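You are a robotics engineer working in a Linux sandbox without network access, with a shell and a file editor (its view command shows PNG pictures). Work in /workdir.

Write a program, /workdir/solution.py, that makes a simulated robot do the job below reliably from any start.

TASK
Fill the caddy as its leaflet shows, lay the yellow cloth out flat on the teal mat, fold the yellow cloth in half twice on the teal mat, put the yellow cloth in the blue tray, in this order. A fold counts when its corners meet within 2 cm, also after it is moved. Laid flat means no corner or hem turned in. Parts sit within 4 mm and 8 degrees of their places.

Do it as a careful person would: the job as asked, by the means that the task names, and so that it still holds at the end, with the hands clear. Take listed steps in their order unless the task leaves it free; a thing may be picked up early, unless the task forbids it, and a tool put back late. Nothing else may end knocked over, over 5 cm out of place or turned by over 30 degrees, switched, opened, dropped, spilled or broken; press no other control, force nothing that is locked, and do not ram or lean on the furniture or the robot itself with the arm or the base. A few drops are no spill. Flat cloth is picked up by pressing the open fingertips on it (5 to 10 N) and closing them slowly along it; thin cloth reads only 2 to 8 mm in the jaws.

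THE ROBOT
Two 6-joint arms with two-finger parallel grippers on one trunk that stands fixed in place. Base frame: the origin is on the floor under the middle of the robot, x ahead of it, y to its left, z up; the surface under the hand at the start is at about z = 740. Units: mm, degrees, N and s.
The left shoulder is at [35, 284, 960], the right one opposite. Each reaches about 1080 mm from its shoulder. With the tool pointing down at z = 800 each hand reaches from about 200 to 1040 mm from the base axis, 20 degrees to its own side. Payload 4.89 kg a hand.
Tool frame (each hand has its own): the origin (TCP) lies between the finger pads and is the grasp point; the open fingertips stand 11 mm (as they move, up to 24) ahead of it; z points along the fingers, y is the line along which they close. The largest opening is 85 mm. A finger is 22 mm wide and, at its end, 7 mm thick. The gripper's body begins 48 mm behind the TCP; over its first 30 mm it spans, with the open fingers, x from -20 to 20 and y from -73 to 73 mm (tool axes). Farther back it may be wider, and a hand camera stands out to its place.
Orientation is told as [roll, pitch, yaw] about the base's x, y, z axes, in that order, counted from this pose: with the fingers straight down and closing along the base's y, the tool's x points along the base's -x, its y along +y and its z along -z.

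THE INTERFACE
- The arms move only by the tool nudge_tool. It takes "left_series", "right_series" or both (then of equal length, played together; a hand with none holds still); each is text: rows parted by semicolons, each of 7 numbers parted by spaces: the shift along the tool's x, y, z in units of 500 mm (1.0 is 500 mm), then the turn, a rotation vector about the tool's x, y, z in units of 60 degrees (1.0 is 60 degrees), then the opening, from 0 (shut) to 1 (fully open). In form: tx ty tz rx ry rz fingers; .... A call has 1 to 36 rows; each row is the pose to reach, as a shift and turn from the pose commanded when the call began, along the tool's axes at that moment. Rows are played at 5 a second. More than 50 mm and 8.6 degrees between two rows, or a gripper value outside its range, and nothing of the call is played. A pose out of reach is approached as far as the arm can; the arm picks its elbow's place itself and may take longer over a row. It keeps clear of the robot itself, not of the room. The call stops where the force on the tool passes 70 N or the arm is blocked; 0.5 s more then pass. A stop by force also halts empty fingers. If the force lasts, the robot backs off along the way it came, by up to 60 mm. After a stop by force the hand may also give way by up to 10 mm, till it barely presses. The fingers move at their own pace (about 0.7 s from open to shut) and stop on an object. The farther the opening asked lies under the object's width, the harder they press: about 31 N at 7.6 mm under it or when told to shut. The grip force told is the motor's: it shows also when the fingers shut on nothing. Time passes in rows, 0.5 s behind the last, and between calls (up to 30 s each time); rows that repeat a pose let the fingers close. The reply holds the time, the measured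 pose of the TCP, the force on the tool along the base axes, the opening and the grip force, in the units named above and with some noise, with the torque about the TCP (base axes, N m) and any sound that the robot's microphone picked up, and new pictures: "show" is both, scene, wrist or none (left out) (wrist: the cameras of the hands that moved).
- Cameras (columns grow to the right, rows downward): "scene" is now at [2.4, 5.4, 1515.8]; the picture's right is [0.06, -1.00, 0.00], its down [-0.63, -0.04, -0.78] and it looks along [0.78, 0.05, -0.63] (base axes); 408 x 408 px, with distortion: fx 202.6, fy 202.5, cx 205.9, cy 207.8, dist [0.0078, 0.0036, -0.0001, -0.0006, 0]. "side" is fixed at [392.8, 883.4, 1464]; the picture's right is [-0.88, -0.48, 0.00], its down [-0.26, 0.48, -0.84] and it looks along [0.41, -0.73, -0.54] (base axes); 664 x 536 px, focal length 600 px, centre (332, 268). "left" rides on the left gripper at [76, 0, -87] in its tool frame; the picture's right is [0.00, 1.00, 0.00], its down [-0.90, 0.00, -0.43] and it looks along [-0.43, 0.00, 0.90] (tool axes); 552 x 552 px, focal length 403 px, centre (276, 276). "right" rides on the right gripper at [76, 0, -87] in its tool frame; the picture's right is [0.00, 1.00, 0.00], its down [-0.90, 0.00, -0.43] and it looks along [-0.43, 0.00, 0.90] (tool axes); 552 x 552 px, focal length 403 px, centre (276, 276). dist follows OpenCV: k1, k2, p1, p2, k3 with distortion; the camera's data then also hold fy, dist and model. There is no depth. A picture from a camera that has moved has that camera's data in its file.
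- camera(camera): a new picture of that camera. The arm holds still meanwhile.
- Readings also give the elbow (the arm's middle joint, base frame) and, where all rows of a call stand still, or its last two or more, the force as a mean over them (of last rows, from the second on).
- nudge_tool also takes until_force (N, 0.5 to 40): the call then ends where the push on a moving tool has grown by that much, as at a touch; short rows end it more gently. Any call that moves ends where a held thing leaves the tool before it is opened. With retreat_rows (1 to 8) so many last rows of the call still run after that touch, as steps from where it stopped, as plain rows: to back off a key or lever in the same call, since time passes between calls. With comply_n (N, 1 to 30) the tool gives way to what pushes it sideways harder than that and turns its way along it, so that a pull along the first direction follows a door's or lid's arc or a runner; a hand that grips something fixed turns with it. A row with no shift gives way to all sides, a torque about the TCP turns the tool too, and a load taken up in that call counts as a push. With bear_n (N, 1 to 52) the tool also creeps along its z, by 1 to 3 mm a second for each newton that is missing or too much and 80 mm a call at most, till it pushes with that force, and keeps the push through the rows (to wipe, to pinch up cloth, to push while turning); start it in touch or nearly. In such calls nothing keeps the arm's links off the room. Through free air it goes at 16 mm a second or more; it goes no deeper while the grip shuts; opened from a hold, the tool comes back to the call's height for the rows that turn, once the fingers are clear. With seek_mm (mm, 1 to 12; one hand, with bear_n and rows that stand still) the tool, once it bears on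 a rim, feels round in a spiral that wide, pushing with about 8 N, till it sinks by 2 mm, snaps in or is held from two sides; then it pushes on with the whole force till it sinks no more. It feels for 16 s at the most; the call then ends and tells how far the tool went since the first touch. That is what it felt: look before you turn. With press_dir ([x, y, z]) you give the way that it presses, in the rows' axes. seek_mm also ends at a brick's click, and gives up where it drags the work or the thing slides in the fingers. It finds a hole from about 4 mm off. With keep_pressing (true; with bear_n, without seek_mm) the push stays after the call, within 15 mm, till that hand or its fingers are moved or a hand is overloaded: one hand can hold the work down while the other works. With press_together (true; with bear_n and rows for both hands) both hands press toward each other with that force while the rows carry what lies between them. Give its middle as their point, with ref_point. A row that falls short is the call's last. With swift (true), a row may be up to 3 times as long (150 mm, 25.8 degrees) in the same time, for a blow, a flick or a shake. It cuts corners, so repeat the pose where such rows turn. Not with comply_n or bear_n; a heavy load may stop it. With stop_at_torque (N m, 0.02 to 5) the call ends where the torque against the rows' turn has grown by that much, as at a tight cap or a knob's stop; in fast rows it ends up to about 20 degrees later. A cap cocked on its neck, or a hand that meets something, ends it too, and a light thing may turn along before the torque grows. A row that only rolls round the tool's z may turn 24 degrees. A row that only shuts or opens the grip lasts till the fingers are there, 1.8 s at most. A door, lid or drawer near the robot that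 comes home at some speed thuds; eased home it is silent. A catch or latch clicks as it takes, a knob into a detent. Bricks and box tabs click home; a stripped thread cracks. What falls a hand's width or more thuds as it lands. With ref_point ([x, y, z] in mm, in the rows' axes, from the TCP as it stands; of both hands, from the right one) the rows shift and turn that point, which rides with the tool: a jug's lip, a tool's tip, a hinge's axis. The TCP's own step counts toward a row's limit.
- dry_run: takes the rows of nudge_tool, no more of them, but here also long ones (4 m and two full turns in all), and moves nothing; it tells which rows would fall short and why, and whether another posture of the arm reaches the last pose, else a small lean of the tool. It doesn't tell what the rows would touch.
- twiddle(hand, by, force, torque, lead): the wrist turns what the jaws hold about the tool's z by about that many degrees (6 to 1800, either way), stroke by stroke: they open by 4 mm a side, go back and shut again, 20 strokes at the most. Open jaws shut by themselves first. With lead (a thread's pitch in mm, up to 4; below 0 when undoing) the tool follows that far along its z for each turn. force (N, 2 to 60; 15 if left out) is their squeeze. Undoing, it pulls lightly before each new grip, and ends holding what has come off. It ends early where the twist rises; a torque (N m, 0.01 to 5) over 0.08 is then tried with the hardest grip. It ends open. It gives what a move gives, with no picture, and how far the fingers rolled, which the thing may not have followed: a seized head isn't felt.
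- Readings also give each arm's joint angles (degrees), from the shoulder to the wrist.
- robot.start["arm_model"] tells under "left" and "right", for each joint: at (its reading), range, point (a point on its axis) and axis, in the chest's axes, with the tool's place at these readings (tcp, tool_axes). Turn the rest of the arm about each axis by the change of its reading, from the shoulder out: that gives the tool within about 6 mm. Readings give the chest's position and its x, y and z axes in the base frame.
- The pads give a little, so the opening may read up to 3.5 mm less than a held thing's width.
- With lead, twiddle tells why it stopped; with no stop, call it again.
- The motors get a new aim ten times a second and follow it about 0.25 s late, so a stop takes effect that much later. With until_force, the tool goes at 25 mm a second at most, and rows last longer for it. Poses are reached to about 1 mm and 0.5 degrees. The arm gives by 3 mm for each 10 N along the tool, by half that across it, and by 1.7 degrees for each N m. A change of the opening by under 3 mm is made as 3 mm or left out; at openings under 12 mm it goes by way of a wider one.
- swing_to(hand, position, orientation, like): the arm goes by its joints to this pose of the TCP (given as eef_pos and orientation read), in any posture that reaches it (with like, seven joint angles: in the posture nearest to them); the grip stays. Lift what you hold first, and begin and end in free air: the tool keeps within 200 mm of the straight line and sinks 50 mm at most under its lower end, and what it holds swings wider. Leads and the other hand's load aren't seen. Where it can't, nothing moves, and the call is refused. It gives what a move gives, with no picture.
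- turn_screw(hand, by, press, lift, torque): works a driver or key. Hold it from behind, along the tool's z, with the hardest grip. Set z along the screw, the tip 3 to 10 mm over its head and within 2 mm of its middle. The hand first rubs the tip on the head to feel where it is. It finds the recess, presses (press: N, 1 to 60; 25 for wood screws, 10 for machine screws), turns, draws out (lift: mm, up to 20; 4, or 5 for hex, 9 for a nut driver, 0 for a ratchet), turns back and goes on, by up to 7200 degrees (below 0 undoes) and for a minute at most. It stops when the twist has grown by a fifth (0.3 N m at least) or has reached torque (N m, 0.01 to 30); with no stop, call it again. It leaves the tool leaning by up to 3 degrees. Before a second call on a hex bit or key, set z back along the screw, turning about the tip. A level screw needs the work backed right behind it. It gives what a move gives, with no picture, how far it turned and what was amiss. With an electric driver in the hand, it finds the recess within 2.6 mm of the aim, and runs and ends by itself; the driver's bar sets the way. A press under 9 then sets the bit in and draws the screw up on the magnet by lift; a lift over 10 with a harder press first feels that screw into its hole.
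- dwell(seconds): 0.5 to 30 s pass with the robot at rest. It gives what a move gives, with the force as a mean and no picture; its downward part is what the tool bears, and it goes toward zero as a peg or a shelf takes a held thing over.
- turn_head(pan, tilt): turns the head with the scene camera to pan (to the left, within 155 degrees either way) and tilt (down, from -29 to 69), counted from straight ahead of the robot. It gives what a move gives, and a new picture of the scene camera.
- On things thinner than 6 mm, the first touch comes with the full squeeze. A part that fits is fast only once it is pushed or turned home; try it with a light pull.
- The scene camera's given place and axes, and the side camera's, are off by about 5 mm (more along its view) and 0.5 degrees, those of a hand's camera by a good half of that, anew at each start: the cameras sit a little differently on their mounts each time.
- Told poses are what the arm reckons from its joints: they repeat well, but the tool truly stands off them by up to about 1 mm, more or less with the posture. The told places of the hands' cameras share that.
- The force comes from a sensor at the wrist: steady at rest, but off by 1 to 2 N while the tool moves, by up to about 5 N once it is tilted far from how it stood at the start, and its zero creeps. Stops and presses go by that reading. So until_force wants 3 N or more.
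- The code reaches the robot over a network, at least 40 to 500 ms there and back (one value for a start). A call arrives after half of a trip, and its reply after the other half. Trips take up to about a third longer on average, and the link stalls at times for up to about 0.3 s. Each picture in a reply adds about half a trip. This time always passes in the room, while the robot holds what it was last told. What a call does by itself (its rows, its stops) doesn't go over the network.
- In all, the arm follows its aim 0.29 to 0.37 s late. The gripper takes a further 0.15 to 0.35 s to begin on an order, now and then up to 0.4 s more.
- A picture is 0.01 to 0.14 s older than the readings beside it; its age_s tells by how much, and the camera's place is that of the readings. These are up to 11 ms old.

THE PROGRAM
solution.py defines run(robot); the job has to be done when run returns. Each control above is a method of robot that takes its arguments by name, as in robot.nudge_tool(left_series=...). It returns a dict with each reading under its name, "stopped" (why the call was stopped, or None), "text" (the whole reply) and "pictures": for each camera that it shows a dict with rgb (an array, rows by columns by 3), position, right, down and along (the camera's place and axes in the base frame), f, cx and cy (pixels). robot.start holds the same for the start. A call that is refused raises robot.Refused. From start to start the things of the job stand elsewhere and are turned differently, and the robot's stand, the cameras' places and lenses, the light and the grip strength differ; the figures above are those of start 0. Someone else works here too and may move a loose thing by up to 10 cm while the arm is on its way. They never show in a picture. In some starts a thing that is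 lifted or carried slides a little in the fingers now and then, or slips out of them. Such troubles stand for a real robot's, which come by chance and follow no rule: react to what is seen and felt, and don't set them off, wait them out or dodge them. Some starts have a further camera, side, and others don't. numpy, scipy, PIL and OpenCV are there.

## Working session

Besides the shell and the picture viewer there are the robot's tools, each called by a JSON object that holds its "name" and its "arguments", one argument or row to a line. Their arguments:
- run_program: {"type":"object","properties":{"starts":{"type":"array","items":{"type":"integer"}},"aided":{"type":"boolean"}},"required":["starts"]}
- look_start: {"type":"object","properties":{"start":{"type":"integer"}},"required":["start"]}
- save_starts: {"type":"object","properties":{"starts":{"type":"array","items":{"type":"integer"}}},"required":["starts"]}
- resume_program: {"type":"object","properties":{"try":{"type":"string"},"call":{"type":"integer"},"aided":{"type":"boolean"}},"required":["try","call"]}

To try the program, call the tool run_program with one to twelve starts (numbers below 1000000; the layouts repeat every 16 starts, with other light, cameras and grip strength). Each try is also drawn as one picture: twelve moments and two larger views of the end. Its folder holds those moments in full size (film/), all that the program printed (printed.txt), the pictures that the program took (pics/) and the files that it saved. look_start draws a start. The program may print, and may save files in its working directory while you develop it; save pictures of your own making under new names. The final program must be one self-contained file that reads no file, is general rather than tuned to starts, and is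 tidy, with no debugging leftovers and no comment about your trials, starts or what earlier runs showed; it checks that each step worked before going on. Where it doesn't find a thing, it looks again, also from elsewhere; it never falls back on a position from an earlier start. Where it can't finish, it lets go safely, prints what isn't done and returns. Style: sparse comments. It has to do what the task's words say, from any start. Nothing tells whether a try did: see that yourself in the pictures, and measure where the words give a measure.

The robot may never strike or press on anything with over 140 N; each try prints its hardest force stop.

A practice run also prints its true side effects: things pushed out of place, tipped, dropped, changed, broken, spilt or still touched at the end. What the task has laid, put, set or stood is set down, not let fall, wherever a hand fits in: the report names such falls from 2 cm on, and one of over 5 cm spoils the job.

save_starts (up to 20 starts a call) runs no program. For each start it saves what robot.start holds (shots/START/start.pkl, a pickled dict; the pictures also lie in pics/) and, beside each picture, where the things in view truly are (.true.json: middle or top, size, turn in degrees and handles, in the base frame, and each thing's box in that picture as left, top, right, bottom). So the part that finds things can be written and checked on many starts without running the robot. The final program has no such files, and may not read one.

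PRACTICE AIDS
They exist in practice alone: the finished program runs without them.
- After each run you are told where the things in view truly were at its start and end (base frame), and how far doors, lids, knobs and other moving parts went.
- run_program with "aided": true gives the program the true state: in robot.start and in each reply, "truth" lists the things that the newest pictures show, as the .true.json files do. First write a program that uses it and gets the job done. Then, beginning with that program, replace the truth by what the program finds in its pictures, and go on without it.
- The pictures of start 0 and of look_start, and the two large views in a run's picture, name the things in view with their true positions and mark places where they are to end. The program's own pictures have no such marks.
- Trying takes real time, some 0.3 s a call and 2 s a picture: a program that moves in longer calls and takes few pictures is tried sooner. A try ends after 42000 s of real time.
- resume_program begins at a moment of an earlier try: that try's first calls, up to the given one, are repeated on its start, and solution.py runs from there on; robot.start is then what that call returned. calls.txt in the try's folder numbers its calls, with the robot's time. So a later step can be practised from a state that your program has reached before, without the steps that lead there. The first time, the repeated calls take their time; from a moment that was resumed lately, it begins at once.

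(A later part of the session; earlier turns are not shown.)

```bash
cd /workdir && cat dev/f_common.py dev/f_fill.py dev/f_prim.py dev/f_x.py dev/util.py dev/show.py dev/build.sh
```

```text
# ---- development only
import json as _json, traceback as _tb, time as _time
_LOG = open("log.txt", "w")
_STATE = {"n": 0, "truth": None, "clock": 0}
def note(*a):
    print(f"[{_STATE['n']} {_STATE['clock']:.0f}s {_time.time()-_T0:.0f}r]", *a, file=_LOG, flush=True)
_T0 = _time.time()
np.set_printoptions(suppress=True, linewidth=200, precision=2)
class Spy:
    def __init__(s, r):
        s._r = r; s.start = r.start; s.Refused = r.Refused; s._t = open("truth.jsonl", "w")
        _STATE["truth"] = r.start.get("truth")
    def __getattr__(s, name):
        def call(**k):
            r = getattr(s._r, name)(**k); _STATE["n"] += 1
            _STATE["clock"] = r.get("clock", _STATE["clock"])
            rec = {"n": _STATE["n"], "name": name, "opts": {a: b for a, b in k.items() if "series" not in a}, "stopped": r.get("stopped")}
            rec.update({a: b for a, b in r.items() if a.startswith(HANDS) and "joint" not in a and "elbow" not in a})
            if r.get("pictures"):
                rec["cam"] = {c: np.array(p["position"]).tolist() for c, p in r["pictures"].items()}
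                if r.get("truth"): _STATE["truth"] = rec["truth"] = r["truth"]
            rec["say"] = [l for l in r.get("text", "").split("\n") if not l.startswith(("left_", "right_", "chest", "head", "clock", "left joints", "right joints", "taken"))]
            print(_json.dumps(rec, default=float), file=s._t, flush=True)
            return r
        return call
def true(name):
    return next((t for t in _STATE["truth"] or [] if t["name"] == name), None)
def resumed(robot, s, mounts):
    """A bench as it would stand after the caddy is filled."""
    import pickle, glob
    first = pickle.load(open(f"/workdir/shots/{s}/start.pkl", "rb"))
    spy = Spy(robot); spy.start = {**first, **{k: v for k, v in robot.start.items() if k != "pictures"}}
    bench = Bench(spy); T = {}
    for f in glob.glob(f"/workdir/shots/{s}/pics/*.true.json"):
        T.update({t["name"]: t for t in _json.load(open(f))["things"]})
    bench.mat = stand(T["teal mat"]["top"], 740); bench.tray = stand(T["blue tray"]["centre"], 740)
    bench.caddy = stand(T["pouring caddy"]["centre"], 740, T["pouring caddy"]["yaw"])
    bench.block = stand(T["rod block"]["centre"], 740, T["rod block"]["yaw"])
    for p in bench.parts:
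        w = placed(p.seat, bench.caddy); p.where, p.seated = stand(w, w[2], bench.caddy[3]), True
    bench.rig.mounts = {h: np.array(m) for h, m in zip(HANDS, mounts)}
    return bench
M0 = ([-0.2, -0.3, -0.07, -0.24, 0.37, 1.72], [0.06, 0.42, -0.07, 1.23, 2.56, 3.2])
def cloth_truth():
    t = true("yellow cloth")
    return t and (np.array(t["own_corners"]).astype(int).tolist(), t["lies_open"], t["top_z"], {k: v for k, v in t.items() if k not in ("own_corners", "lies_open", "top_z", "name", "centre", "corners", "box")})
def run(robot):
    try:
        bench = Bench(Spy(robot))
        views = bench.survey()
        note(bench.rig.mounts, bench.mat, bench.caddy, bench.tray)
        Filler(bench).run(views)
        bench.park("left")
        note("DONE")
    except Exception:
        note(_tb.format_exc()); print(_tb.format_exc()[-300:])

def tip_pose(xy, z, yaw, lean=0.0, gap=0.0):
    axes = axes_of(pose_of((0, 0, 0), yaw, lean))
    return pose_of(at(xy, z + 11 * abs(np.sin(np.radians(lean)))) - tip_ahead(gap) * axes[:, 2], yaw, lean)
def pinch(bench, hand, hold, inward, yaw, lean=0.0, gap=56, force=7, top=745, rows=10, share=1.0):
    """hold: where the inner finger stays"""
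    rig = bench.rig; u = toward(inward)
    down = tip_pose(hold - u * gap / 2 * share, 742, yaw, lean, gap)
    rig.go(hand, shifted(down, 70 * UP), shifted(down, (top - 742 + 8) * UP), gap=gap, settle=2)
    rig.go(hand, shifted(down, -3 * UP), step=4, until_force=3)
    here = rig.pose(hand); z = here[2] - down[2]
    r = [(shifted(here, at(u * gap / 2 * share * k, 0)), gap * (1 - k)) for k in np.linspace(0, 1, rows + 1)[1:]]
    rig.play({hand: r + r[-1:] * 2}, bear_n=force, press_dir=list(-UP @ axes_of(down)))
    note("pinch", hand, round(z, 1), "gap", rig.gap(hand), rig.force(hand), rig.pose(hand) - down)
def snap(bench, tag=""):
    bench.rig.robot.camera(camera="side"); t = cloth_truth(); note(tag, t, [bench.rig.gap(h) for h in HANDS])
    return np.array(true("yellow cloth")["own_corners"])
def top_view(bench, xy=(790, 0)):
    bench.park("left"); bench.look("right", xy, 400); note(cloth_truth())
    return np.array(true("yellow cloth")["own_corners"])
S = {"left": 1, "right": -1}
def tilted(pos, yaw, direction, angle):
    """fingers tipped toward a heading"""
    R = turn(at(toward(direction + 90), 0), -angle) @ spin(yaw)
    b, p, w = Rotation.from_matrix(R).as_euler("xyz", degrees=True)
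    return pose_of(pos, yaw + wrap(w - yaw), -p, b)
def path(rig, ps, **k):
    return rig.move({h: [p[h] for p in ps] for h in ps[0]}, **k)
def unpinch(bench, hand, shift=(0, 0), gap=60, force=4, rows=6):
    rig = bench.rig
    here = rig.pose(hand)
    rig.go(hand, at_height(here, tip_pose((0, 0), 740, 0, here[4])[2]), step=4, until_force=3)
    here = rig.pose(hand)
    r = [(shifted(here, at(np.array(shift) * k, 0)), gap * k) for k in np.linspace(0, 1, rows + 1)[1:]]
    rig.play({hand: r + r[-1:] * 2}, bear_n=force, press_dir=list(-UP @ axes_of(here)))
    note("unpinch", hand, rig.pose(hand) - here, rig.force(hand), rig.gap(hand))
    rig.go(hand, shifted(rig.pose(hand), 40 * UP), step=15)
def pinch2(bench, hand, xy, yaw, lean=0.0, gap=44, force=7, top=745, rows=6, shut=0):
    rig = bench.rig
    down = tip_pose(xy, 742, yaw, lean, gap)
    rig.go(hand, shifted(down, 70 * UP), shifted(down, (top - 742 + 8) * UP), gap=gap, settle=2)
    rig.go(hand, shifted(down, -3 * UP), step=4, until_force=3)
    z = rig.pose(hand)[2] - down[2]
    rig.grip({hand: shut}, rows=rows, bear_n=force, press_dir=list(-UP @ axes_of(down)))
    note("pinch", hand, round(z, 1), "gap", rig.gap(hand), rig.reply[hand + "_gripper_force"], rig.force(hand), rig.pose(hand) - down)
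def spread(bench, hand, xy, yaw, lean=0.0, gap=30, wide=75, force=7, shift=(0, 0), rows=6):
    rig = bench.rig
    down = tip_pose(xy, 742, yaw, lean, gap)
    rig.go(hand, shifted(down, 50 * UP), shifted(down, 12 * UP), gap=gap, settle=2)
    rig.go(hand, shifted(down, -3 * UP), step=4, until_force=3)
    here = rig.pose(hand)
    r = [(shifted(here, at(np.array(shift) * k, 0)), gap + (wide - gap) * k) for k in np.linspace(0, 1, rows + 1)]
    rig.play({hand: r[:1] * 2 + r + r[-1:]}, bear_n=force, press_dir=list(-UP @ axes_of(down)))
    note("spread", hand, rig.pose(hand) - down, rig.force(hand), rig.gap(hand)); rig.view(hand)
    rig.go(hand, shifted(rig.pose(hand), 70 * UP)); rig.view(hand); note(cloth_truth())
def run(robot):
  try:
    bench = resumed(robot, 0, M0); rig = bench.rig
    c = snap(bench)[:, :2]
    u = toward(-135); h = "right"
    rig.go(h, tip_pose(c[3] - 25*u, 800, 135), tip_pose(c[3] - 25*u, 750, 135), gap=0, settle=2)
    rig.go(h, tip_pose(c[3] + 5*u, 748, 135), step=6)
    rig.go(h, tip_pose(c[3] + 5*u, 739, 135), step=3, until_force=3)
    rig.grip({h: 0}, rows=6, bear_n=10); note(rig.force(h)); snap(bench, "pressed")
    rig.go(h, shifted(rig.pose(h), 70*UP), gap=56); rig.view(h)
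    c = snap(bench)[:, :2]
    a, b = (c[0] + c[1]) / 2, c[2] + (c[0] - c[1]) / 2; e = unit(a - b); m = (a + b) / 2; w = heading(e) - 90
    rig.go("right", pose_of((800, -100, 900), 90)); rig.go("left", pose_of((800, 200, 900), -90))
    for h in HANDS: pinch2(bench, h, m + 98 * S[h] * e, w - 90 * S[h], gap=54)
    snap(bench, "pinched")
    def both(x, z): return {h: pose_of((x, 98 * S[h], z), -90 * S[h]) for h in HANDS}
    path(rig, [both(790, 860), both(780, 920), both(680, 915)], step=20, settle=2); snap(bench, "back")
    path(rig, [both(770, 865), both(830, 800), both(860, 775)], step=18, settle=2); snap(bench, "down")
    rig.grip({"left": 30, "right": 30}, rows=1)
    rig.move({h: [shifted(rig.pose(h), (10, 0, 120))] for h in HANDS}, step=20)
    c = top_view(bench)[:, :2]
    h = "right"; m = c.mean(0) + (70, 0)
    pinch2(bench, h, m, 0, gap=54, top=752); snap(bench, "pinched"); rig.view(h)
    rig.go(h, pose_of((*m, 860)), pose_of((*m, 920)), pose_of((m[0], 120, 915)), step=20, settle=2); snap(bench, "up"); rig.view(h)
    rig.go(h, pose_of((m[0], 30, 865)), pose_of((m[0], -30, 800)), pose_of((m[0], -60, 778)), step=18, settle=2); snap(bench, "down")
    rig.grip({h: 30}, rows=1); rig.go(h, shifted(rig.pose(h), (0, -10, 120)))
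    top_view(bench)
  except Exception:
        note(_tb.format_exc()); print(_tb.format_exc()[-600:])
import json,glob,numpy as np,cv2
from PIL import Image
def pic(path):
    d=json.load(open(path[:-4]+'.json')); d={k:(np.array(v,float) if isinstance(v,list) else v) for k,v in d.items()}
    d['rgb']=np.array(Image.open(path).convert('RGB')); return d
def truth(s):
    T={}
    for f in glob.glob(f'/workdir/shots/{s}/pics/*.true.json'):
        for t in json.load(open(f))['things']: T[t['name']]=t
    return T
def sheet(ims,cols,out='/workdir/out/m.png',scale=1,labels=None):
    ims=[np.array(Image.open(i).convert('RGB')) if isinstance(i,str) else i for i in ims]
    ims=[np.dstack([i]*3) if i.ndim==2 else i for i in ims]
    ims=[cv2.resize(np.ascontiguousarray(i).astype(np.uint8),None,fx=scale,fy=scale,interpolation=cv2.INTER_AREA if scale<1 else cv2.INTER_CUBIC) for i in ims]
    h=max(i.shape[0] for i in ims);w=max(i.shape[1] for i in ims)
    S=np.zeros((h*((len(ims)-1)//cols+1),w*cols,3),np.uint8)
    for k,i in enumerate(ims):
        if labels: cv2.putText(i,str(labels[k]),(4,16),0,.5,(255,0,0),2)
        S[k//cols*h:k//cols*h+i.shape[0],k%cols*w:k%cols*w+i.shape[1]]=i
    Image.fromarray(S).save(out)
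def load():
    ns={}
    for f in sorted(glob.glob('/workdir/src/[a-z]_*.py')): exec(compile(open(f).read(),f,'exec'),ns)
    return ns
def draw(view,pts,im=None,col=(0,255,0),k=1):
    if im is None: im=cv2.resize(view.rgb.astype(np.uint8),None,fx=k,fy=k,interpolation=cv2.INTER_CUBIC)
    for u,v in view.project(pts):
        if abs(u)<1e4 and abs(v)<1e4: cv2.circle(im,(int(((u+.5)*k-.5)*16),int(((v+.5)*k-.5)*16)),16,col,-1,cv2.LINE_AA,4)
    return im
import sys,os; sys.path.insert(0,'/workdir/dev')
from util import *
# show.py run [cols scale slice pattern]
d=sorted(glob.glob(f'/workdir/runs/{sys.argv[1]}*'))[0]; a=sys.argv[2:]
cols=int(a[0]) if a else 4; scale=float(a[1]) if len(a)>1 else .7
fs=[f for f in sorted(glob.glob(d+'/pics/*'+(a[3] if len(a)>3 else '')+'.png')) if not os.path.basename(f).startswith('000')]
if len(a)>2: fs=eval(f'fs[{a[2]}]') if ':' in a[2] else [fs[int(i)] for i in a[2].split(',')]
ims=[np.array(Image.open(f).convert('RGB')) for f in fs]; ims=[cv2.resize(i,(552,552*i.shape[0]//i.shape[1]),interpolation=cv2.INTER_AREA) for i in ims]
sheet(ims,cols,scale=scale,labels=[os.path.basename(f)[:-4] for f in fs])
#!/bin/bash
# build.sh [footer]  : joins src/*.py and an optional development footer into solution.py
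cd /workdir; cat src/[a-z]_*.py $@ > solution.py; python3 -m py_compile solution.py && wc -l solution.py
```

```bash
cd /workdir && cat src/e_caddy.py
```

```text
# ---------------------------------------------------------------- filling the caddy

class Part:
    """A part of the set: how it looks, how it is held and where it belongs in the caddy."""

    # width in the jaws, squeeze, height of the hold, how far ahead of the TCP the hold lies, height, radius
    SIZES = {"mould": (46.0, 5.0, 11.5, 17.0, 16.0, 25.0), "pot": (41.5, 5.0, 32.0, 7.0, 41.0, 21.0),
             "cup": (55.0, 7.0, 52.0, 7.0, 62.0, 28.0), "rod": (9.0, 7.0, 92.0, 10.0, 110.0, 5.0)}

    def __init__(self, kind, colour):
        self.kind, self.colour, self.name = kind, colour, f"{colour} {kind}"
        self.width, self.squeeze, self.hold, self.ahead, self.height, self.radius = self.SIZES[kind]
        self.opening, self.lift = self.width + 19, 58 if kind == "rod" else 26
        self.where, self.seated = None, False
        if kind == "mould":
            self.shape, self.seat, self.rim = MOULD, at(MOULD_SEAT, CADDY_FLOOR), 6.0
            self.columns = np.array([(x, 0, self.height, self.radius) for x in (-28, 0, 28)])
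            self.foot = oblong(102, 47, 0, 24)
        else:
            x, y, _, _, top = RINGS[kind]
            self.shape = None if kind == "rod" else {"pot": pot_shape, "cup": cup_shape}[kind](colour)
            self.seat, self.rim = np.array([SIDES[colour] * x, y, CADDY_FLOOR]), min(top - CADDY_FLOOR, 30)
            self.columns = np.array([(0, 0, self.height, self.radius)])
            self.foot = circle(self.radius, 0, 14)

    def grasp(self, where, yaw, lean):
        axes = axes_of(pose_of((0, 0, 0), yaw, lean))
        hold = self.hold + (11 * abs(np.sin(np.radians(lean))) if self.kind == "mould" else 0)
        return pose_of(where[:3] + hold * UP - self.ahead * axes[:, 2], yaw, lean)


def backed(pose, by):
    return shifted(pose, -by * axes_of(pose)[:, 2])


class Hold:
    """How a part sits in a hand."""

    def __init__(self, rig, hand, part, where):
        self.rig, self.hand, self.part, self.lean = rig, hand, part, rig.pose(hand)[4]
        self.take(where)
        self.foot[1] = 0.0

    def take(self, where):
        pose = self.rig.pose(self.hand)
        self.foot = (where[:3] - pose[:3]) @ axes_of(pose)
        self.axes = axes_of(pose).T @ tilt_of(where) @ spin(where[3])

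    def where(self):
        pose = self.rig.pose(self.hand)
        axes = axes_of(pose) @ self.axes
        tilt = np.degrees(np.cross(UP, axes[:, 2]))
        return np.r_[pose[:3] + axes_of(pose) @ self.foot, heading(axes[:, 0]), tilt[:2]]

    def pose_for(self, goal, yaw):
        """The tool pose that stands the part upright at the goal."""
        axes = spin(goal[3] if self.part.kind == "mould" else yaw) @ self.axes.T
        return pose_with(goal[:3] - axes @ self.foot, axes)

    def load(self):
        """Points of the part in tool axes, with room for it to slide down."""
        return np.vstack([self.part.foot + z * UP for z in (-10, min(self.part.height, 30))]) @ self.axes.T + self.foot

    def lost(self):
        return self.rig.reply[self.hand + "_gripper_force"] < 0.8

    def measure(self, view, touched=False):
        """Finds where the part has slid to in the fingers. After a touch its height is known."""
        part, expected, yaw = self.part, self.where(), self.rig.pose(self.hand)[3]
        shape = held_shape(part.kind, self.rig.gap(self.hand))
        ahead, aside = (np.r_[toward(yaw + a), 0, 0, 0, 0] for a in (0, 90))
        swing = np.roll(aside, 4) - np.radians(part.hold) * ahead
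        sway = np.roll(ahead, 4) + np.radians(part.hold) * aside
        twist = [YAW] * (part.kind == "mould")
        enough = 0.6 if twist else 0.85
        where = shape.fit([view], expected, [X, Y] + twist, (7, 4, 2))
        best = (shape.support(view, where)[0] * (norm(where[:2] - expected[:2]) < 2), where)
        free = [(0.1 if touched else 8) * Z, (5 if twist else 1) * ahead, 0.7 * aside, (2 if touched else 0.7) * swing, 2 * sway]
        starts = itertools.product((0,) if touched else (0, 6, 12, 18), (0, 4, -4, 9, -9), (0, 4, -4))
        for drop, a, b in sorted(starts, key=lambda s: s[0] / 3 + abs(s[1]) + abs(s[2])):
            if best[0] < enough:
                where = shape.fit([view], expected - drop * Z + a * swing + b * sway, free + twist, (12, 7, 4, 2), firm=2.0)
                best = max(best, (shape.support(view, where)[0] - 0.01 * (abs(a) + abs(b)), where), key=lambda pair: pair[0])
        note("hold", round(best[0], 2), np.r_[own_axes(best[1], expected), (best[1] - expected)[2:]])
        if best[0] > enough - 0.15:
            self.take(best[1])


class Filler:
    """Puts the parts into the caddy in the leaflet's order."""

    LEANS = (0, 9, -9, 17, -17, 25, -25, 33, -33)

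    def __init__(self, bench):
        self.bench, self.rig = bench, bench.rig

    def run(self, views):
        bench = self.bench
        bench.park("right")
        for part in bench.parts:
            if part.kind != "rod":
                part.where = self.spot(part, views, bench.mat[:2], 300)
        self.find_block()
        for part in bench.parts:
            if part.where is None:
                self.find(part)
        for part in bench.parts:
            for _ in range(7):
                if not part.seated:
                    self.bring(part)
            if not part.seated:
                raise Trouble(f"the {part.name} is not in its place")

    def seat_of(self, part):
        caddy = self.bench.caddy
        where = placed(part.seat, caddy)
        return stand(where, where[2], caddy[3])

    # -- seeing the parts

    def spot(self, part, views, xy, span):
        """Where the pictures show this loose part, or None."""
        bench = self.bench

        def allowed(ground):
            free = (np.abs(own_axes(ground, bench.caddy)) > (120, 90)).any(-1)
            free |= np.linalg.norm(ground - part.where[:2], axis=-1) < 20 if part.where is not None else False
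            return free & (np.abs(own_axes(ground, bench.mat)[..., 0]) < MAT_SIDE / 2 + 45)

        least = {"mould": 0.7, "pot": 0.7, "cup": 0.72 if part.colour == "pink" else 0.55}[part.kind]
        for view in views:
            where = bench.spot(part.shape, [view], xy, span, least, 0.55, allowed, bench.ground(xy))
            if where is not None:
                where = part.shape.fit([view], stand(where, bench.ground(where), where[3]), reaches=(5, 3, 2))
                if part.kind == "mould":
                    where = max(where, where + 180 * YAW, key=lambda w: WELLS.support(view, w)[0])
                return where
        return None

    def spot_rods(self, view, xy, span):
        """Finds the block and which rod stands in which of its holes."""
        bench = self.bench
        block = bench.spot(BLOCK, [view], xy, span, 0.7)
        if block is None:
            return None
        bench.block = block
        holes = [stand(placed([x, 0, 0], block), bench.table + 5) for x in (-28, 28)]
        waiting = [part for part in bench.parts if part.kind == "rod" and not part.seated]
        for part in waiting:
            shares = [view.shows("pink" if part.colour == "pink" else "pale", placed(np.outer(range(33, 52, 2), UP), hole))
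                      for hole in holes]
            k = int(np.argmax([share for share, _ in shares]))
            part.where = holes[k] if shares[k][0] > 0.6 else None
        return block

    def find_block(self):
        bench = self.bench
        first = bench.on_mat(-150, 310)[:2] if bench.block is None else bench.block[:2]
        bench.search("rod block", lambda view, xy: self.spot_rods(view, xy, 200), first)

    def find(self, part):
        bench = self.bench
        if part.kind == "rod":
            self.find_block()
            if part.where is None:
                raise Trouble(f"the {part.name} is not in its block")
        else:
            first = bench.mat[:2] if part.where is None else part.where[:2]
            part.where = bench.search(part.name, lambda view, xy: self.spot(part, [view], xy, 220), first)

    def refresh(self, view, xy):
        """Takes note of loose parts that this picture shows somewhere else."""
        for part in self.bench.parts:
            if part.kind != "rod" and not part.seated and part.where is not None and norm(part.where[:2] - xy) < 220:
                where = self.spot(part, [view], part.where[:2], 115)
                if where is not None:
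                    part.where = where

    # -- planning

    def holds(self, hand, part, where, lean, rise, gap):
        """The yaws from which this hand can hold the part there, with a cost for each."""
        arm, found = self.rig.arms[hand], {}
        for yaw in (0, 180) if part.kind == "mould" else range(0, 360, 10):
            pose = part.grasp(where, where[3] + yaw, lean)
            if arm.reaches(pose, shifted(pose, rise * UP), backed(pose, 60)):
                room = self.bench.clearance([pose, backed(pose, 25)], gap, part).min()
                if room > 3:
                    spare, roll = arm.solve(pose)
                    found[yaw] = abs(roll) / 60 + max(0, 16 - room) / 3 + max(0, 25 - spare) / 10
                    if part.kind == "rod" and where is not part.where:
                        # From this side the rod's foot is seen against the bare plate.
                        found[yaw] += max(0, abs(wrap(yaw - 270)) - 30) / 15
        return found

    def plan(self, hand, part, goals):
        """How this hand can take the part to one of the goals: the goal, the lean and both yaws."""
        best = (np.inf, None)
        for lean in self.LEANS:
            picks = self.holds(hand, part, part.where, lean, part.lift + 14, part.opening) if abs(lean) / 8 < best[0] else {}
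            for goal in goals if picks else ():
                puts = self.holds(hand, part, goal, lean, part.rim + 24, part.width + 12)
                for a, b in itertools.product(picks, puts):
                    cost = picks[a] + puts[b] + abs(lean) / 8
                    if cost < best[0] and (a == b or part.kind != "mould"):
                        best = (cost, (goal, lean, part.where[3] + a, goal[3] + b))
        return best[1]

    def halfway(self, part):
        """Free spots on the mat, nearest to the left arm first, to hand a part over at."""
        bench = self.bench
        columns = bench.columns(part)
        spots = [bench.on_mat(x, y, MAT_HEIGHT) for x in range(-130, 131, 20) for y in range(-130, 131, 20)]
        room = [min(45, (np.linalg.norm(columns[:, :2] - s[:2], axis=1) - columns[:, 3]).min() - part.foot[:, 0].max())
                for s in spots]
        base = self.rig.arms["left"].base[:2]
        order = sorted(range(len(spots)), key=lambda k: max(norm(spots[k][:2] - base), 820) - 4 * room[k])
        return [stand(spots[k], spots[k][2], yaw) for k in order[:6] for yaw in ((0, 90) if part.kind == "mould" else (0,))]

    # -- handling

    def bring(self, part):
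        """One try at taking the part to its seat, or nearer to it."""
        bench = self.bench
        seat = self.seat_of(part)
        for hand, to_seat in (("left", True), ("right", True), ("right", False), ("left", False)):
            plan = self.plan(hand, part, [seat] if to_seat else self.halfway(part))
            if plan:
                break
        else:
            raise Trouble(f"the {part.name} is out of reach")
        goal, lean, pick_yaw, put_yaw = plan
        note("bring", part.name, hand, to_seat, lean, round(pick_yaw), round(put_yaw), part.where[:4].round(1))
        bench.park(other(hand))
        hold = self.pick(hand, part, pick_yaw, lean)
        if hold is not None:
            self.put(hold, goal, put_yaw, to_seat)

    def pick(self, hand, part, yaw, lean):
        """Takes the part up; returns the hold, or None if it has to be planned anew."""
        bench, rig = self.bench, self.rig
        was = part.where
        bench.travel(hand, backed(part.grasp(was, yaw, lean), 60), WIDE, settle=2)
        view = rig.view(hand)
        if part.kind == "rod":
            seen = self.spot_rods(view, bench.block[:2], 115) is not None and part.where is not None
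        else:
            self.refresh(view, was[:2])
            seen = part.where is not was
        if not seen:
            part.where = was
            self.find(part)
            return None
        if part.kind == "mould":
            yaw += wrap(part.where[3] - was[3])
        grasp = part.grasp(part.where, yaw, lean)
        note("seen", (part.where - was)[:4].round(1))
        if norm(part.where[:2] - was[:2]) > 12 or abs(wrap(yaw - rig.pose(hand)[3])) > 15 or \
                bench.clearance([grasp], part.opening, part)[0] < 1:
            return None
        rig.go(hand, backed(grasp, 45), gap=part.opening, settle=2)
        if rig.go(hand, grasp, step=5, settle=1, until_force=6):
            note("stopped", rig.reply["stopped"])
            rig.go(hand, backed(grasp, 60))
            return None
        rig.grip({hand: part.width - part.squeeze}, rows=3)
        here = rig.pose(hand)
        note("gripped", rig.gap(hand), rig.reply[hand + "_gripper_force"], rig.reply["stopped"])
        where = part.where if part.kind == "mould" else stand(part.where, part.where[2], yaw)
        hold = bench.holds[hand] = Hold(rig, hand, part, where)
        rig.go(hand, shifted(here, part.lift * UP), step=10)
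        note("lifted", rig.gap(hand), rig.reply[hand + "_gripper_force"], rig.reply["stopped"])
        return hold

    def carry(self, hold, goal):
        """Takes the hand to the goal; tells whether the part is still in it."""
        for _ in range(4):
            if hold.lost() or not self.bench.travel(hold.hand, goal, step=24, settle=2):
                break
            note("stopped", self.rig.reply["stopped"])
        return not hold.lost()

    def put(self, hold, goal, yaw, to_seat):
        """Carries the held part to the goal and sets it down there, or on the mat if it will not go in."""
        bench, rig, hand, part = self.bench, self.rig, hold.hand, hold.part
        touches = 0
        for attempt in range(8):
            if to_seat and attempt >= 5:
                (goal, yaw), to_seat = self.replan(hold, self.halfway(part)), False
            rim = part.rim if to_seat else 0.0
            aside = at(toward(yaw) * 12 * (part.kind == "rod"), rim + 24)
            if not self.carry(hold, shifted(hold.pose_for(goal, yaw), aside)):
                break
            view = rig.view(hand)
            note("carried", rig.gap(hand), rig.reply[hand + "_gripper_force"])
            hold.measure(view, touches > 0)
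            if to_seat and not self.caddy_in(view, part, yaw):
                note("CADDY MOVED")
                bench.find_caddy(hand)
                self.move_caddy(bench.caddy)
                goal, yaw = self.replan(hold, [self.seat_of(part)])
                continue
            goal = self.seat_of(part) if to_seat else goal
            down = hold.pose_for(goal, yaw)
            left = self.lower(hold, down, rim)
            if hold.lost() or not to_seat or left < (rim - 10 if touches and part.kind == "rod" else min(6, rim / 2 + 1)):
                break
            hold.take(hold.where() - (left - rim) * Z)
            touches += 1
        del bench.holds[hand]
        if hold.lost():
            note("LOST", hold.where())
            part.where = stand(hold.where(), bench.ground(hold.where()))
            self.find(part)
            return
        rig.grip({hand: part.width + 12}, rows=1)
        rig.go(hand, backed(rig.pose(hand), 30), backed(rig.pose(hand), 65), step=15, settle=2)
        part.where = goal
        if to_seat:
            self.confirm(rig.view(hand), part)

    def replan(self, hold, goals):
        """The first of the goals, with a yaw, at which the part can be set down as it is held."""
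        part = hold.part
        for goal in goals:
            yaws = self.holds(hold.hand, part, goal, hold.lean, part.rim + 24, part.width + 12)
            if yaws and (part.kind != "rod" or goal[2] > self.bench.table + MAT_HEIGHT + 1):
                return goal, goal[3] + min(yaws, key=yaws.get)
        raise Trouble(f"there is no place to set the {part.name} down")

    def lower(self, hold, down, rim):
        """Lowers the part till it bears; returns how far it stopped short."""
        rig, hand = self.rig, hold.hand
        rod = hold.part.kind == "rod"
        rig.go(hand, shifted(down, (rim + 14) * UP), shifted(down, (rim + 6) * UP), step=10, settle=2)
        rig.go(hand, shifted(down, -14 * UP), step=3, until_force=7 if rod else 3)
        note("down", (rig.pose(hand) - down)[:3].round(1), rig.force(hand))
        if rod and rig.pose(hand)[2] - down[2] > rim - 5 and not hold.lost():
            rig.grip({hand: rig.gaps[hand]}, bear_n=7, seek_mm=3, press_dir=list(-UP @ axes_of(down)))
            note("seek", (rig.pose(hand) - down)[:3].round(1), rig.reply["stopped"])
        return rig.pose(hand)[2] - down[2]

    def confirm(self, view, part):
        """Checks that the part sits in its seat; if not, finds where it is."""
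        self.move_caddy(CADDY.fit([view], self.bench.caddy, reaches=(4, 2), firm=1.0))
        seat = self.seat_of(part)
        if part.kind == "rod":
            share = view.shows("pink" if part.colour == "pink" else "pale", placed(np.outer(range(45, 100, 3), UP), seat))[0]
            part.seated, where = share > 0.8, seat
            note("confirm", round(share, 2))
        else:
            where = part.shape.fit([view], seat, reaches=(12, 7, 4, 2))
            support = part.shape.support(view, where)[0]
            part.seated = support > 0.5 and norm(where[:2] - seat[:2]) < 3.2 and abs(where[3] - seat[3]) < 6
            note("confirm", round(support, 2), (where - seat)[:4])
        part.where = seat if part.seated else where

    def caddy_in(self, view, part, yaw):
        """Measures the caddy anew; tells whether the picture shows the part's seat where it should be."""
        caddy = CADDY.fit([view], self.bench.caddy, reaches=(9, 5, 3, 2))
        seat = placed(part.seat, caddy)
        shape, where = (CADDY, caddy) if part.kind == "mould" else (ring_shape(part.kind), stand(seat, seat[2], yaw))
        note("caddy", (caddy - self.bench.caddy)[:4].round(2), np.round(shape.support(view, where), 2))
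        if shape.support(view, where)[0] < 0.55:
            return False
        self.move_caddy(caddy)
        return True

    def move_caddy(self, caddy):
        self.bench.caddy = caddy
        for part in self.bench.parts:
            if part.seated:
                part.where = self.seat_of(part)
```

```bash
cd /workdir && for r in 007 008 009 010 011 012 013 014 015 016; do echo "== $r"; ls runs/${r}_start0 | tr '\n' ' '; echo; tail -n 12 runs/${r}_start0/log.txt | cut -c1-260; done; tail -5 runs/016_start0/calls.txt | cut -c1-200
```

```text
== 007
calls.txt film film.png log.txt pics printed.txt solution.py truth.jsonl 
[3 379s 121r] [ 799.2  170.3 1125.3   10.    35.     0.5]
[6 388s 150r] 2.0 ([[727, 29, 743], [798, 112, 743], [801, 17, 743], [802, -194, 761]], 0.45, 784.0, {})
[9 401s 188r] [ 780.1  170.5 1125.9   99.8    0.3  -35.1]
[12 410s 219r] 2.0 ([[719, -35, 743], [899, 68, 743], [704, 54, 743], [775, -200, 759]], 0.49, 780.0, {})
[15 420s 246r] [ 939.7   -0.  1124.8   10.1   35.     0.1]
[18 429s 274r] 2.0 ([[715, -81, 743], [921, 51, 749], [832, -31, 747], [652, -140, 762]], 0.41, 786.0, {})
[21 439s 301r] [ 700.4   99.2 1123.4   10.4   35.3   -0.6]
[24 448s 332r] 2.0 ([[701, -37, 743], [796, 58, 743], [794, -11, 748], [904, -189, 763]], 0.45, 781.0, {})
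== 008
calls.txt film film.png log.txt pics printed.txt solution.py truth.jsonl 
[10 473s 504r] [ 0.2 -0.2 -0.8] [ 0.  -1.  -0.9]
[12 475s 515r] 100 ([[709, -210, 820], [749, -66, 750], [739, -100, 794], [758, -93, 1028]], 0.15, 1048.0, {}) [0.0, 2.0]
[12 475s 515r] [ 0.  -0.3 -0.6] [0.3 0.4 0. ]
[14 477s 525r] 105 ([[714, -217, 821], [748, -71, 750], [739, -103, 795], [759, -99, 1028]], 0.16, 1049.0, {}) [0.0, 2.0]
[14 477s 525r] [ 0.1 -0.6 -0.3] [-0.8  0.2 -1.1]
[16 479s 536r] 110 ([[716, -219, 819], [748, -71, 750], [738, -107, 795], [758, -103, 1028]], 0.16, 1049.0, {}) [0.0, 2.0]
[16 479s 536r] [ 0.2 -0.3 -0.5] [ 0.3  0.  -0.4]
[18 483s 556r] ahead ([[959, -184, 773], [837, -58, 750], [945, -139, 783], [952, -90, 1004]], 0.2, 1029.0, {}) [0.0, 2.0]
[20 486s 574r] half ([[967, -185, 743], [836, -57, 750], [945, -108, 745], [876, -93, 900]], 0.29, 924.0, {}) [0.0, 2.0]
[22 492s 603r] down ([[878, -200, 743], [758, -79, 745], [906, -105, 743], [666, -97, 743]], 0.37, 787.0, {}) [0.0, 2.0]
[25 498s 624r] free ([[879, -201, 744], [759, -79, 746], [908, -106, 743], [664, -93, 742]], 0.38, 787.0, {}) [45.2, 44.9]
[28 504s 629r] ([[879, -201, 744], [759, -79, 746], [908, -106, 743], [664, -93, 742]], 0.38, 787.0, {})
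== 009
calls.txt film film.png log.txt pics printed.txt solution.py truth.jsonl 
[10 470s 94r] [-0.1 -0.4 -0.5] [ 0.9 -0.8 -0.5]
[12 472s 105r] 97 ([[752, 93, 1026], [712, 104, 795], [782, -111, 793], [759, -91, 1028]], 0.14, 1053.0, {}) [2.0, 2.0]
[12 472s 105r] [ 0.1 -1.2 -0.3] [-0.1  0.3 -0.6]
[14 474s 116r] 104 ([[752, 100, 1026], [709, 111, 794], [788, -117, 794], [759, -97, 1028]], 0.14, 1059.0, {}) [2.0, 2.0]
[14 474s 116r] [-0.3 -1.3 -0.8] [ 0.1  1.  -0.3]
[16 476s 126r] 110 ([[752, 105, 1025], [711, 116, 793], [780, -122, 792], [758, -103, 1028]], 0.13, 1056.0, {}) [2.0, 2.0]
[16 476s 126r] [-0.4 -4.2 -0.4] [0.1 5.  0.1]
[18 480s 146r] ahead ([[950, 90, 997], [924, 93, 767], [943, -116, 779], [953, -89, 1004]], 0.16, 1033.0, {}) [2.0, 2.0]
[20 483s 160r] half ([[870, 92, 896], [909, 83, 750], [930, -65, 743], [875, -90, 900]], 0.33, 924.0, {}) [2.0, 2.0]
[22 489s 182r] down ([[660, 94, 743], [841, 82, 743], [853, -73, 743], [667, -94, 743]], 0.69, 773.0, {}) [2.0, 2.0]
[25 496s 201r] free ([[633, 116, 743], [841, 82, 743], [855, -71, 743], [671, -138, 764]], 0.79, 772.0, {}) [44.9, 44.9]
[28 501s 206r] ([[633, 116, 743], [841, 82, 743], [855, -71, 743], [671, -138, 764]], 0.79, 772.0, {})
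== 010
calls.txt film film.png log.txt pics printed.txt solution.py truth.jsonl 
[2 473s 115r] 0 ([[775, 104, 1013], [755, 133, 783], [787, -120, 789], [775, -97, 1018]], 0.12, 1041.0, {}) [2.0, 2.0]
[2 473s 115r] [ 0.1 -0.9 -0.6] [-0.4  0.5 -0.2]
[4 476s 131r] -45 ([[782, 104, 1012], [774, 135, 781], [773, -122, 788], [775, -101, 1018]], 0.11, 1040.0, {}) [2.0, 2.0]
[4 476s 131r] [-0.1 -3.8 -0.1] [-0.5  3.8 -0.3]
[6 480s 152r] ahead ([[1015, 106, 996], [997, 130, 769], [1011, -114, 767], [1005, -103, 996]], 0.18, 1021.0, {}) [2.0, 2.0]
[8 482s 164r] graze ([[900, 106, 932], [968, 114, 743], [973, -112, 743], [890, -104, 934]], 0.37, 957.0, {}) [2.0, 2.0]
[10 487s 186r] down ([[675, 109, 743], [922, 139, 743], [912, -150, 743], [676, -102, 744]], 0.79, 769.0, {}) [2.0, 2.0]
[13 499s 229r] free ([[610, 66, 741], [882, 129, 743], [911, -156, 743], [650, -117, 743]], 0.83, 767.0, {}) [55.8, 55.8]
[16 509s 237r] ([[610, 66, 741], [882, 129, 743], [911, -156, 743], [650, -117, 743]], 0.83, 767.0, {})
== 011
calls.txt film film.png log.txt pics printed.txt solution.py truth.jsonl 
[1 489s 105r] [-0.2 -1.8  0.2]
[6 503s 125r] ([[626, 79, 743], [902, 129, 743], [906, -159, 743], [647, -100, 744]], 0.8, 768.0, {})
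[10 516s 146r] pinch left 0.8 gap 2.4 [1.3 0.9 6.2] [-16.22 -20.71   4.89   0.07   0.3    0.1 ]
[13 523s 183r] pinch right 1.9 gap 2.0 [ 0.9 -1.7  6.8] [-16.05  20.62   6.09   0.02   0.1    0.  ]
[14 523s 184r] pinched ([[629, 81, 743], [868, 86, 742], [873, -116, 742], [658, -87, 743]], 0.73, 768.0, {}) [2.4, 2.0]
[16 526s 200r] None ([[626, 80, 743], [776, 62, 820], [791, -93, 804], [647, -94, 744]], 0.47, 847.0, {}) [2.4, 2.0]
[16 526s 200r] [ 0.3 -0.1 -0.5] [0.2 0.2 0. ]
[18 529s 219r] None ([[623, 80, 742], [684, 42, 746], [717, -69, 750], [643, -100, 744]], 0.33, 793.0, {}) [2.4, 2.0]
[18 529s 219r] [ 0.1 -0.6  0. ] [-0.5  0.4  0.8]
[22 532s 233r] open ([[623, 80, 742], [690, 37, 749], [729, -68, 753], [644, -100, 744]], 0.34, 790.0, {}) [40.5, 40.1]
[27 545s 251r] ([[622, 80, 742], [661, 46, 771], [686, -92, 764], [641, -100, 744]], 0.34, 789.0, {})
== 012
calls.txt film film.png log.txt pics printed.txt solution.py truth.jsonl 
[2 528s 117r] up ([[646, 162, 815], [684, 98, 1018], [684, -102, 1010], [637, -83, 782]], 0.17, 1044.0, {}) [2.4, 2.0]
[2 528s 117r] [ 0.1 -0.3 -1. ] [-0.3  0.  -0.8]
[4 531s 126r] 100 ([[577, 153, 800], [625, 103, 1003], [623, -108, 999], [589, -92, 769]], 0.18, 1030.0, {}) [2.4, 2.0]
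[4 531s 126r] [ 0.4  0.  -0.8] [ 0.1  0.1 -0.2]
[6 532s 136r] 104 ([[576, 153, 801], [624, 106, 1004], [622, -111, 999], [587, -91, 769]], 0.18, 1031.0, {}) [2.4, 2.0]
[6 532s 136r] [ 0.3 -0.2 -0.6] [-0.7  0.1 -0.5]
[8 534s 145r] 108 ([[578, 154, 800], [624, 111, 1003], [623, -115, 998], [587, -93, 769]], 0.17, 1030.0, {}) [2.4, 2.0]
[8 534s 145r] [-0.3 -0.5 -0.6] [-0.3  0.5 -0.7]
[10 536s 155r] graze ([[668, 156, 746], [704, 108, 944], [703, -113, 939], [629, -36, 748]], 0.27, 971.0, {}) [2.4, 2.0]
[12 541s 180r] down ([[670, 137, 743], [910, 110, 743], [911, -117, 743], [680, -128, 762]], 0.86, 767.0, {}) [2.4, 2.0]
[12 541s 180r] [-0.5  0.2 -0.3] [-0.7  0.5  0.2]
[17 553s 198r] ([[670, 137, 743], [929, 132, 743], [929, -128, 743], [678, -128, 762]], 0.91, 762.0, {})
== 013
calls.txt film film.png log.txt pics printed.txt solution.py truth.jsonl 
[6 551s 186r] unpinch right [ 21.2 -21.2  -2.    0.1   0.    0. ] [-0.3  0.3  0.1] 60.5
[8 553s 192r] ([[672, 135, 743], [932, 133, 743], [936, -131, 743], [681, -129, 762]], 0.92, 762.0, {})
[12 562s 201r] ([[672, 135, 743], [932, 133, 743], [936, -131, 743], [681, -129, 762]], 0.92, 762.0, {})
[17 583s 277r] pinch left 0.7 gap 3.7 [ 0.8 -0.8  7. ] [ 1.2   0.2   2.96 -0.2   0.1   0.3 ]
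[20 592s 340r] pinch right 1.6 gap 2.0 [0.3 1.8 6.5] [ 1.    0.4   3.76  0.    0.3  -0.2 ]
[21 592s 342r] pinched ([[708, 146, 743], [918, 141, 743], [919, -135, 743], [702, -121, 762]], 0.78, 774.0, {}) [2.0, 2.0]
[23 596s 372r] up ([[793, 146, 803], [795, 131, 779], [809, -140, 791], [772, -117, 792]], 0.12, 923.0, {}) [2.0, 2.0]
[23 596s 372r] [-0.3 -0.6 -0.9]
[25 599s 391r] back ([[670, 146, 799], [670, 131, 776], [682, -141, 790], [649, -115, 791]], 0.11, 922.0, {}) [2.0, 2.0]
[27 602s 409r] graze ([[739, 142, 749], [722, 111, 743], [754, -142, 745], [699, -109, 759]], 0.19, 873.0, {}) [2.0, 2.0]
[29 605s 437r] down ([[757, 142, 745], [740, 124, 751], [768, -142, 744], [756, -126, 764]], 0.42, 780.0, {}) [2.0, 2.0]
[35 617s 465r] ([[756, 138, 745], [738, 123, 751], [767, -142, 744], [755, -128, 764]], 0.47, 771.0, {})
== 014
calls.txt film film.png log.txt pics printed.txt solution.py truth.jsonl 
[18 525s 106r] pinch left 58.7 gap 0.0 24.2 [ 0.2 -0.2 -0.3] [-6.45 61.19 40.76 16.14  0.3   0.3 ]
[19 527s 108r] None 0.0
[25 532s 115r]  ([[648, 103, 743], [907, 136, 743], [925, -139, 743], [679, -82, 743]], 0.78, 770.0, {}) [60.9, 85.3]
[28 542s 142r] pinch left 1.0 gap 2.0 31.4 [-1.7  0.2  7.7] [1.64 0.   2.31 0.36 0.4  0.2 ]
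[29 544s 154r] None 2.0
[35 550s 194r]  ([[669, 131, 743], [904, 145, 743], [920, -129, 743], [675, -57, 743]], 0.73, 770.0, {}) [60.5, 85.3]
[38 560s 221r] pinch left 0.9 gap 2.7 26.0 [0.1 0.7 5.6] [ 1.77 -0.3   3.06  0.09 -0.    0.2 ]
[39 562s 236r] None 2.4
[45 568s 266r]  ([[680, 145, 743], [888, 147, 743], [919, -125, 743], [673, -45, 743]], 0.7, 771.0, {}) [59.8, 85.3]
[48 579s 318r] pinch left 0.8 gap 2.0 6.5 [-1.2 -0.1  7. ] [ 0.74 -0.32  2.96  0.15  0.2   0.3 ]
[49 581s 329r] None 2.0
[56 590s 363r] ([[683, 151, 743], [931, 121, 743], [940, -97, 743], [690, -39, 743]], 0.66, 770.0, {})
== 015
calls.txt film film.png log.txt pics printed.txt solution.py truth.jsonl 
[3 546s 18r]  ([[670, 137, 743], [929, 132, 743], [929, -128, 743], [678, -128, 762]], 0.92, 762.0, {}) [56.1, 56.1]
[6 553s 32r] spread left [15.68 15.58 -8.96 -0.    0.2  -0.5 ] [-1.  -0.8  7.6] 76.5
[9 555s 37r] ([[670, 137, 743], [944, 148, 743], [930, -129, 743], [678, -128, 762]], 0.94, 762.0, {})
[12 562s 55r] spread right [ 15.28 -15.48  -8.56  -0.3    0.2    0.6 ] [-2.7  1.2 10. ] 77.2
[15 563s 60r] ([[670, 137, 743], [944, 148, 743], [944, -140, 743], [678, -128, 762]], 0.94, 762.0, {})
[19 576s 85r] spread right [-14.68 -15.48  -3.97   0.    -0.3    0.  ] [0.1 1.1 3.3] 60.9
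[22 578s 90r] ([[650, 117, 743], [922, 127, 744], [927, -161, 743], [651, -155, 762]], 0.97, 762.0, {})
[24 583s 95r] ([[650, 117, 743], [922, 127, 744], [927, -161, 743], [651, -155, 762]], 0.97, 762.0, {})
== 016
calls.txt film film.png log.txt pics printed.txt solution.py truth.jsonl 
[9 596s 131r]  ([[650, 117, 743], [922, 127, 744], [927, -161, 743], [643, -163, 756]], 0.97, 756.0, {}) [85.3, 56.4]
[14 611s 161r] pinch left 0.9 gap 2.7 20.1 [-1.2 -0.9  6.4] [ 1.4  -0.49  4.38  0.21  0.1   0.3 ]
[17 619s 206r] pinch right 1.8 gap 9.9 29.9 [0.3 0.1 6.8] [ 0.5   0.69  5.78 -0.09 -0.   -0.1 ]
[18 619s 207r] pinched ([[684, 132, 743], [909, 127, 744], [904, -165, 743], [664, -147, 756]], 0.81, 769.0, {}) [2.0, 9.9]
[20 624s 236r] back ([[676, 155, 793], [673, 139, 764], [707, -146, 779], [658, -110, 755]], 0.12, 905.0, {}) [2.0, 9.9]
[22 628s 265r] down ([[758, 155, 743], [738, 140, 743], [757, -149, 744], [727, -123, 754]], 0.47, 771.0, {}) [2.0, 9.9]
[27 640s 291r] ([[758, 155, 743], [738, 140, 743], [757, -149, 744], [726, -123, 754]], 0.5, 768.0, {})
[30 653s 364r] pinch right 2.1 gap 2.7 7.6 [ 0.3 -0.3  7.3] [0.85 1.05 6.08 0.1  0.2  0.1 ]
[31 653s 366r] pinched ([[757, 131, 743], [740, 126, 743], [764, -132, 744], [732, -105, 755]], 0.43, 779.0, {}) [85.3, 2.7]
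[34 657s 401r] up ([[747, 84, 770], [753, 91, 755], [773, 49, 750], [754, 34, 775]], 0.1, 909.0, {}) [85.3, 2.7]
[37 662s 435r] down ([[747, 63, 743], [762, 73, 743], [767, 13, 746], [779, -13, 743]], 0.22, 782.0, {}) [85.3, 2.7]
[41 668s 462r] ([[742, 30, 743], [756, 44, 743], [772, -16, 744], [782, -54, 743]], 0.26, 778.0, {})
274 661.6 s camera
275 663.5 s nudge_tool
276 665.4 s nudge_tool
277 667.6 s nudge_tool
278 667.8 s camera
```

```bash
cd /workdir && ls runs/016_start0/pics runs/015_start0/pics runs/012_start0/pics runs/007_start0/pics && python3 dev/show.py 016 4 0.7
```

```text
runs/007_start0/pics:
177_left.json
177_left.png
184_left.json
184_left.png
191_left.json
191_left.png
198_left.json
198_left.png
205_left.json
205_left.png

runs/012_start0/pics:
247_side.json
247_side.png
249_side.json
249_side.png
251_side.json
251_side.png
253_side.json
253_side.png
255_side.json
255_side.png
257_side.json
257_side.png
259_side.json
259_side.png
265_right.json
265_right.png

runs/015_start0/pics:
262_side.json
262_side.png
265_side.json
265_side.png
269_left.json
269_left.png
271_left.json
271_left.png
275_right.json
275_right.png
277_right.json
277_right.png
283_right.json
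283_right.png
285_right.json
285_right.png
287_right.json
287_right.png

runs/016_start0/pics:
288_right.json
288_right.png
289_side.json
289_side.png
294_side.json
294_side.png
296_right.json
296_right.png
297_side.json
297_side.png
307_side.json
307_side.png
309_side.json
309_side.png
311_side.json
311_side.png
317_right.json
317_right.png
321_side.json
321_side.png
322_right.json
322_right.png
324_side.json
324_side.png
325_right.json
325_right.png
327_side.json
327_side.png
331_right.json
331_right.png
```

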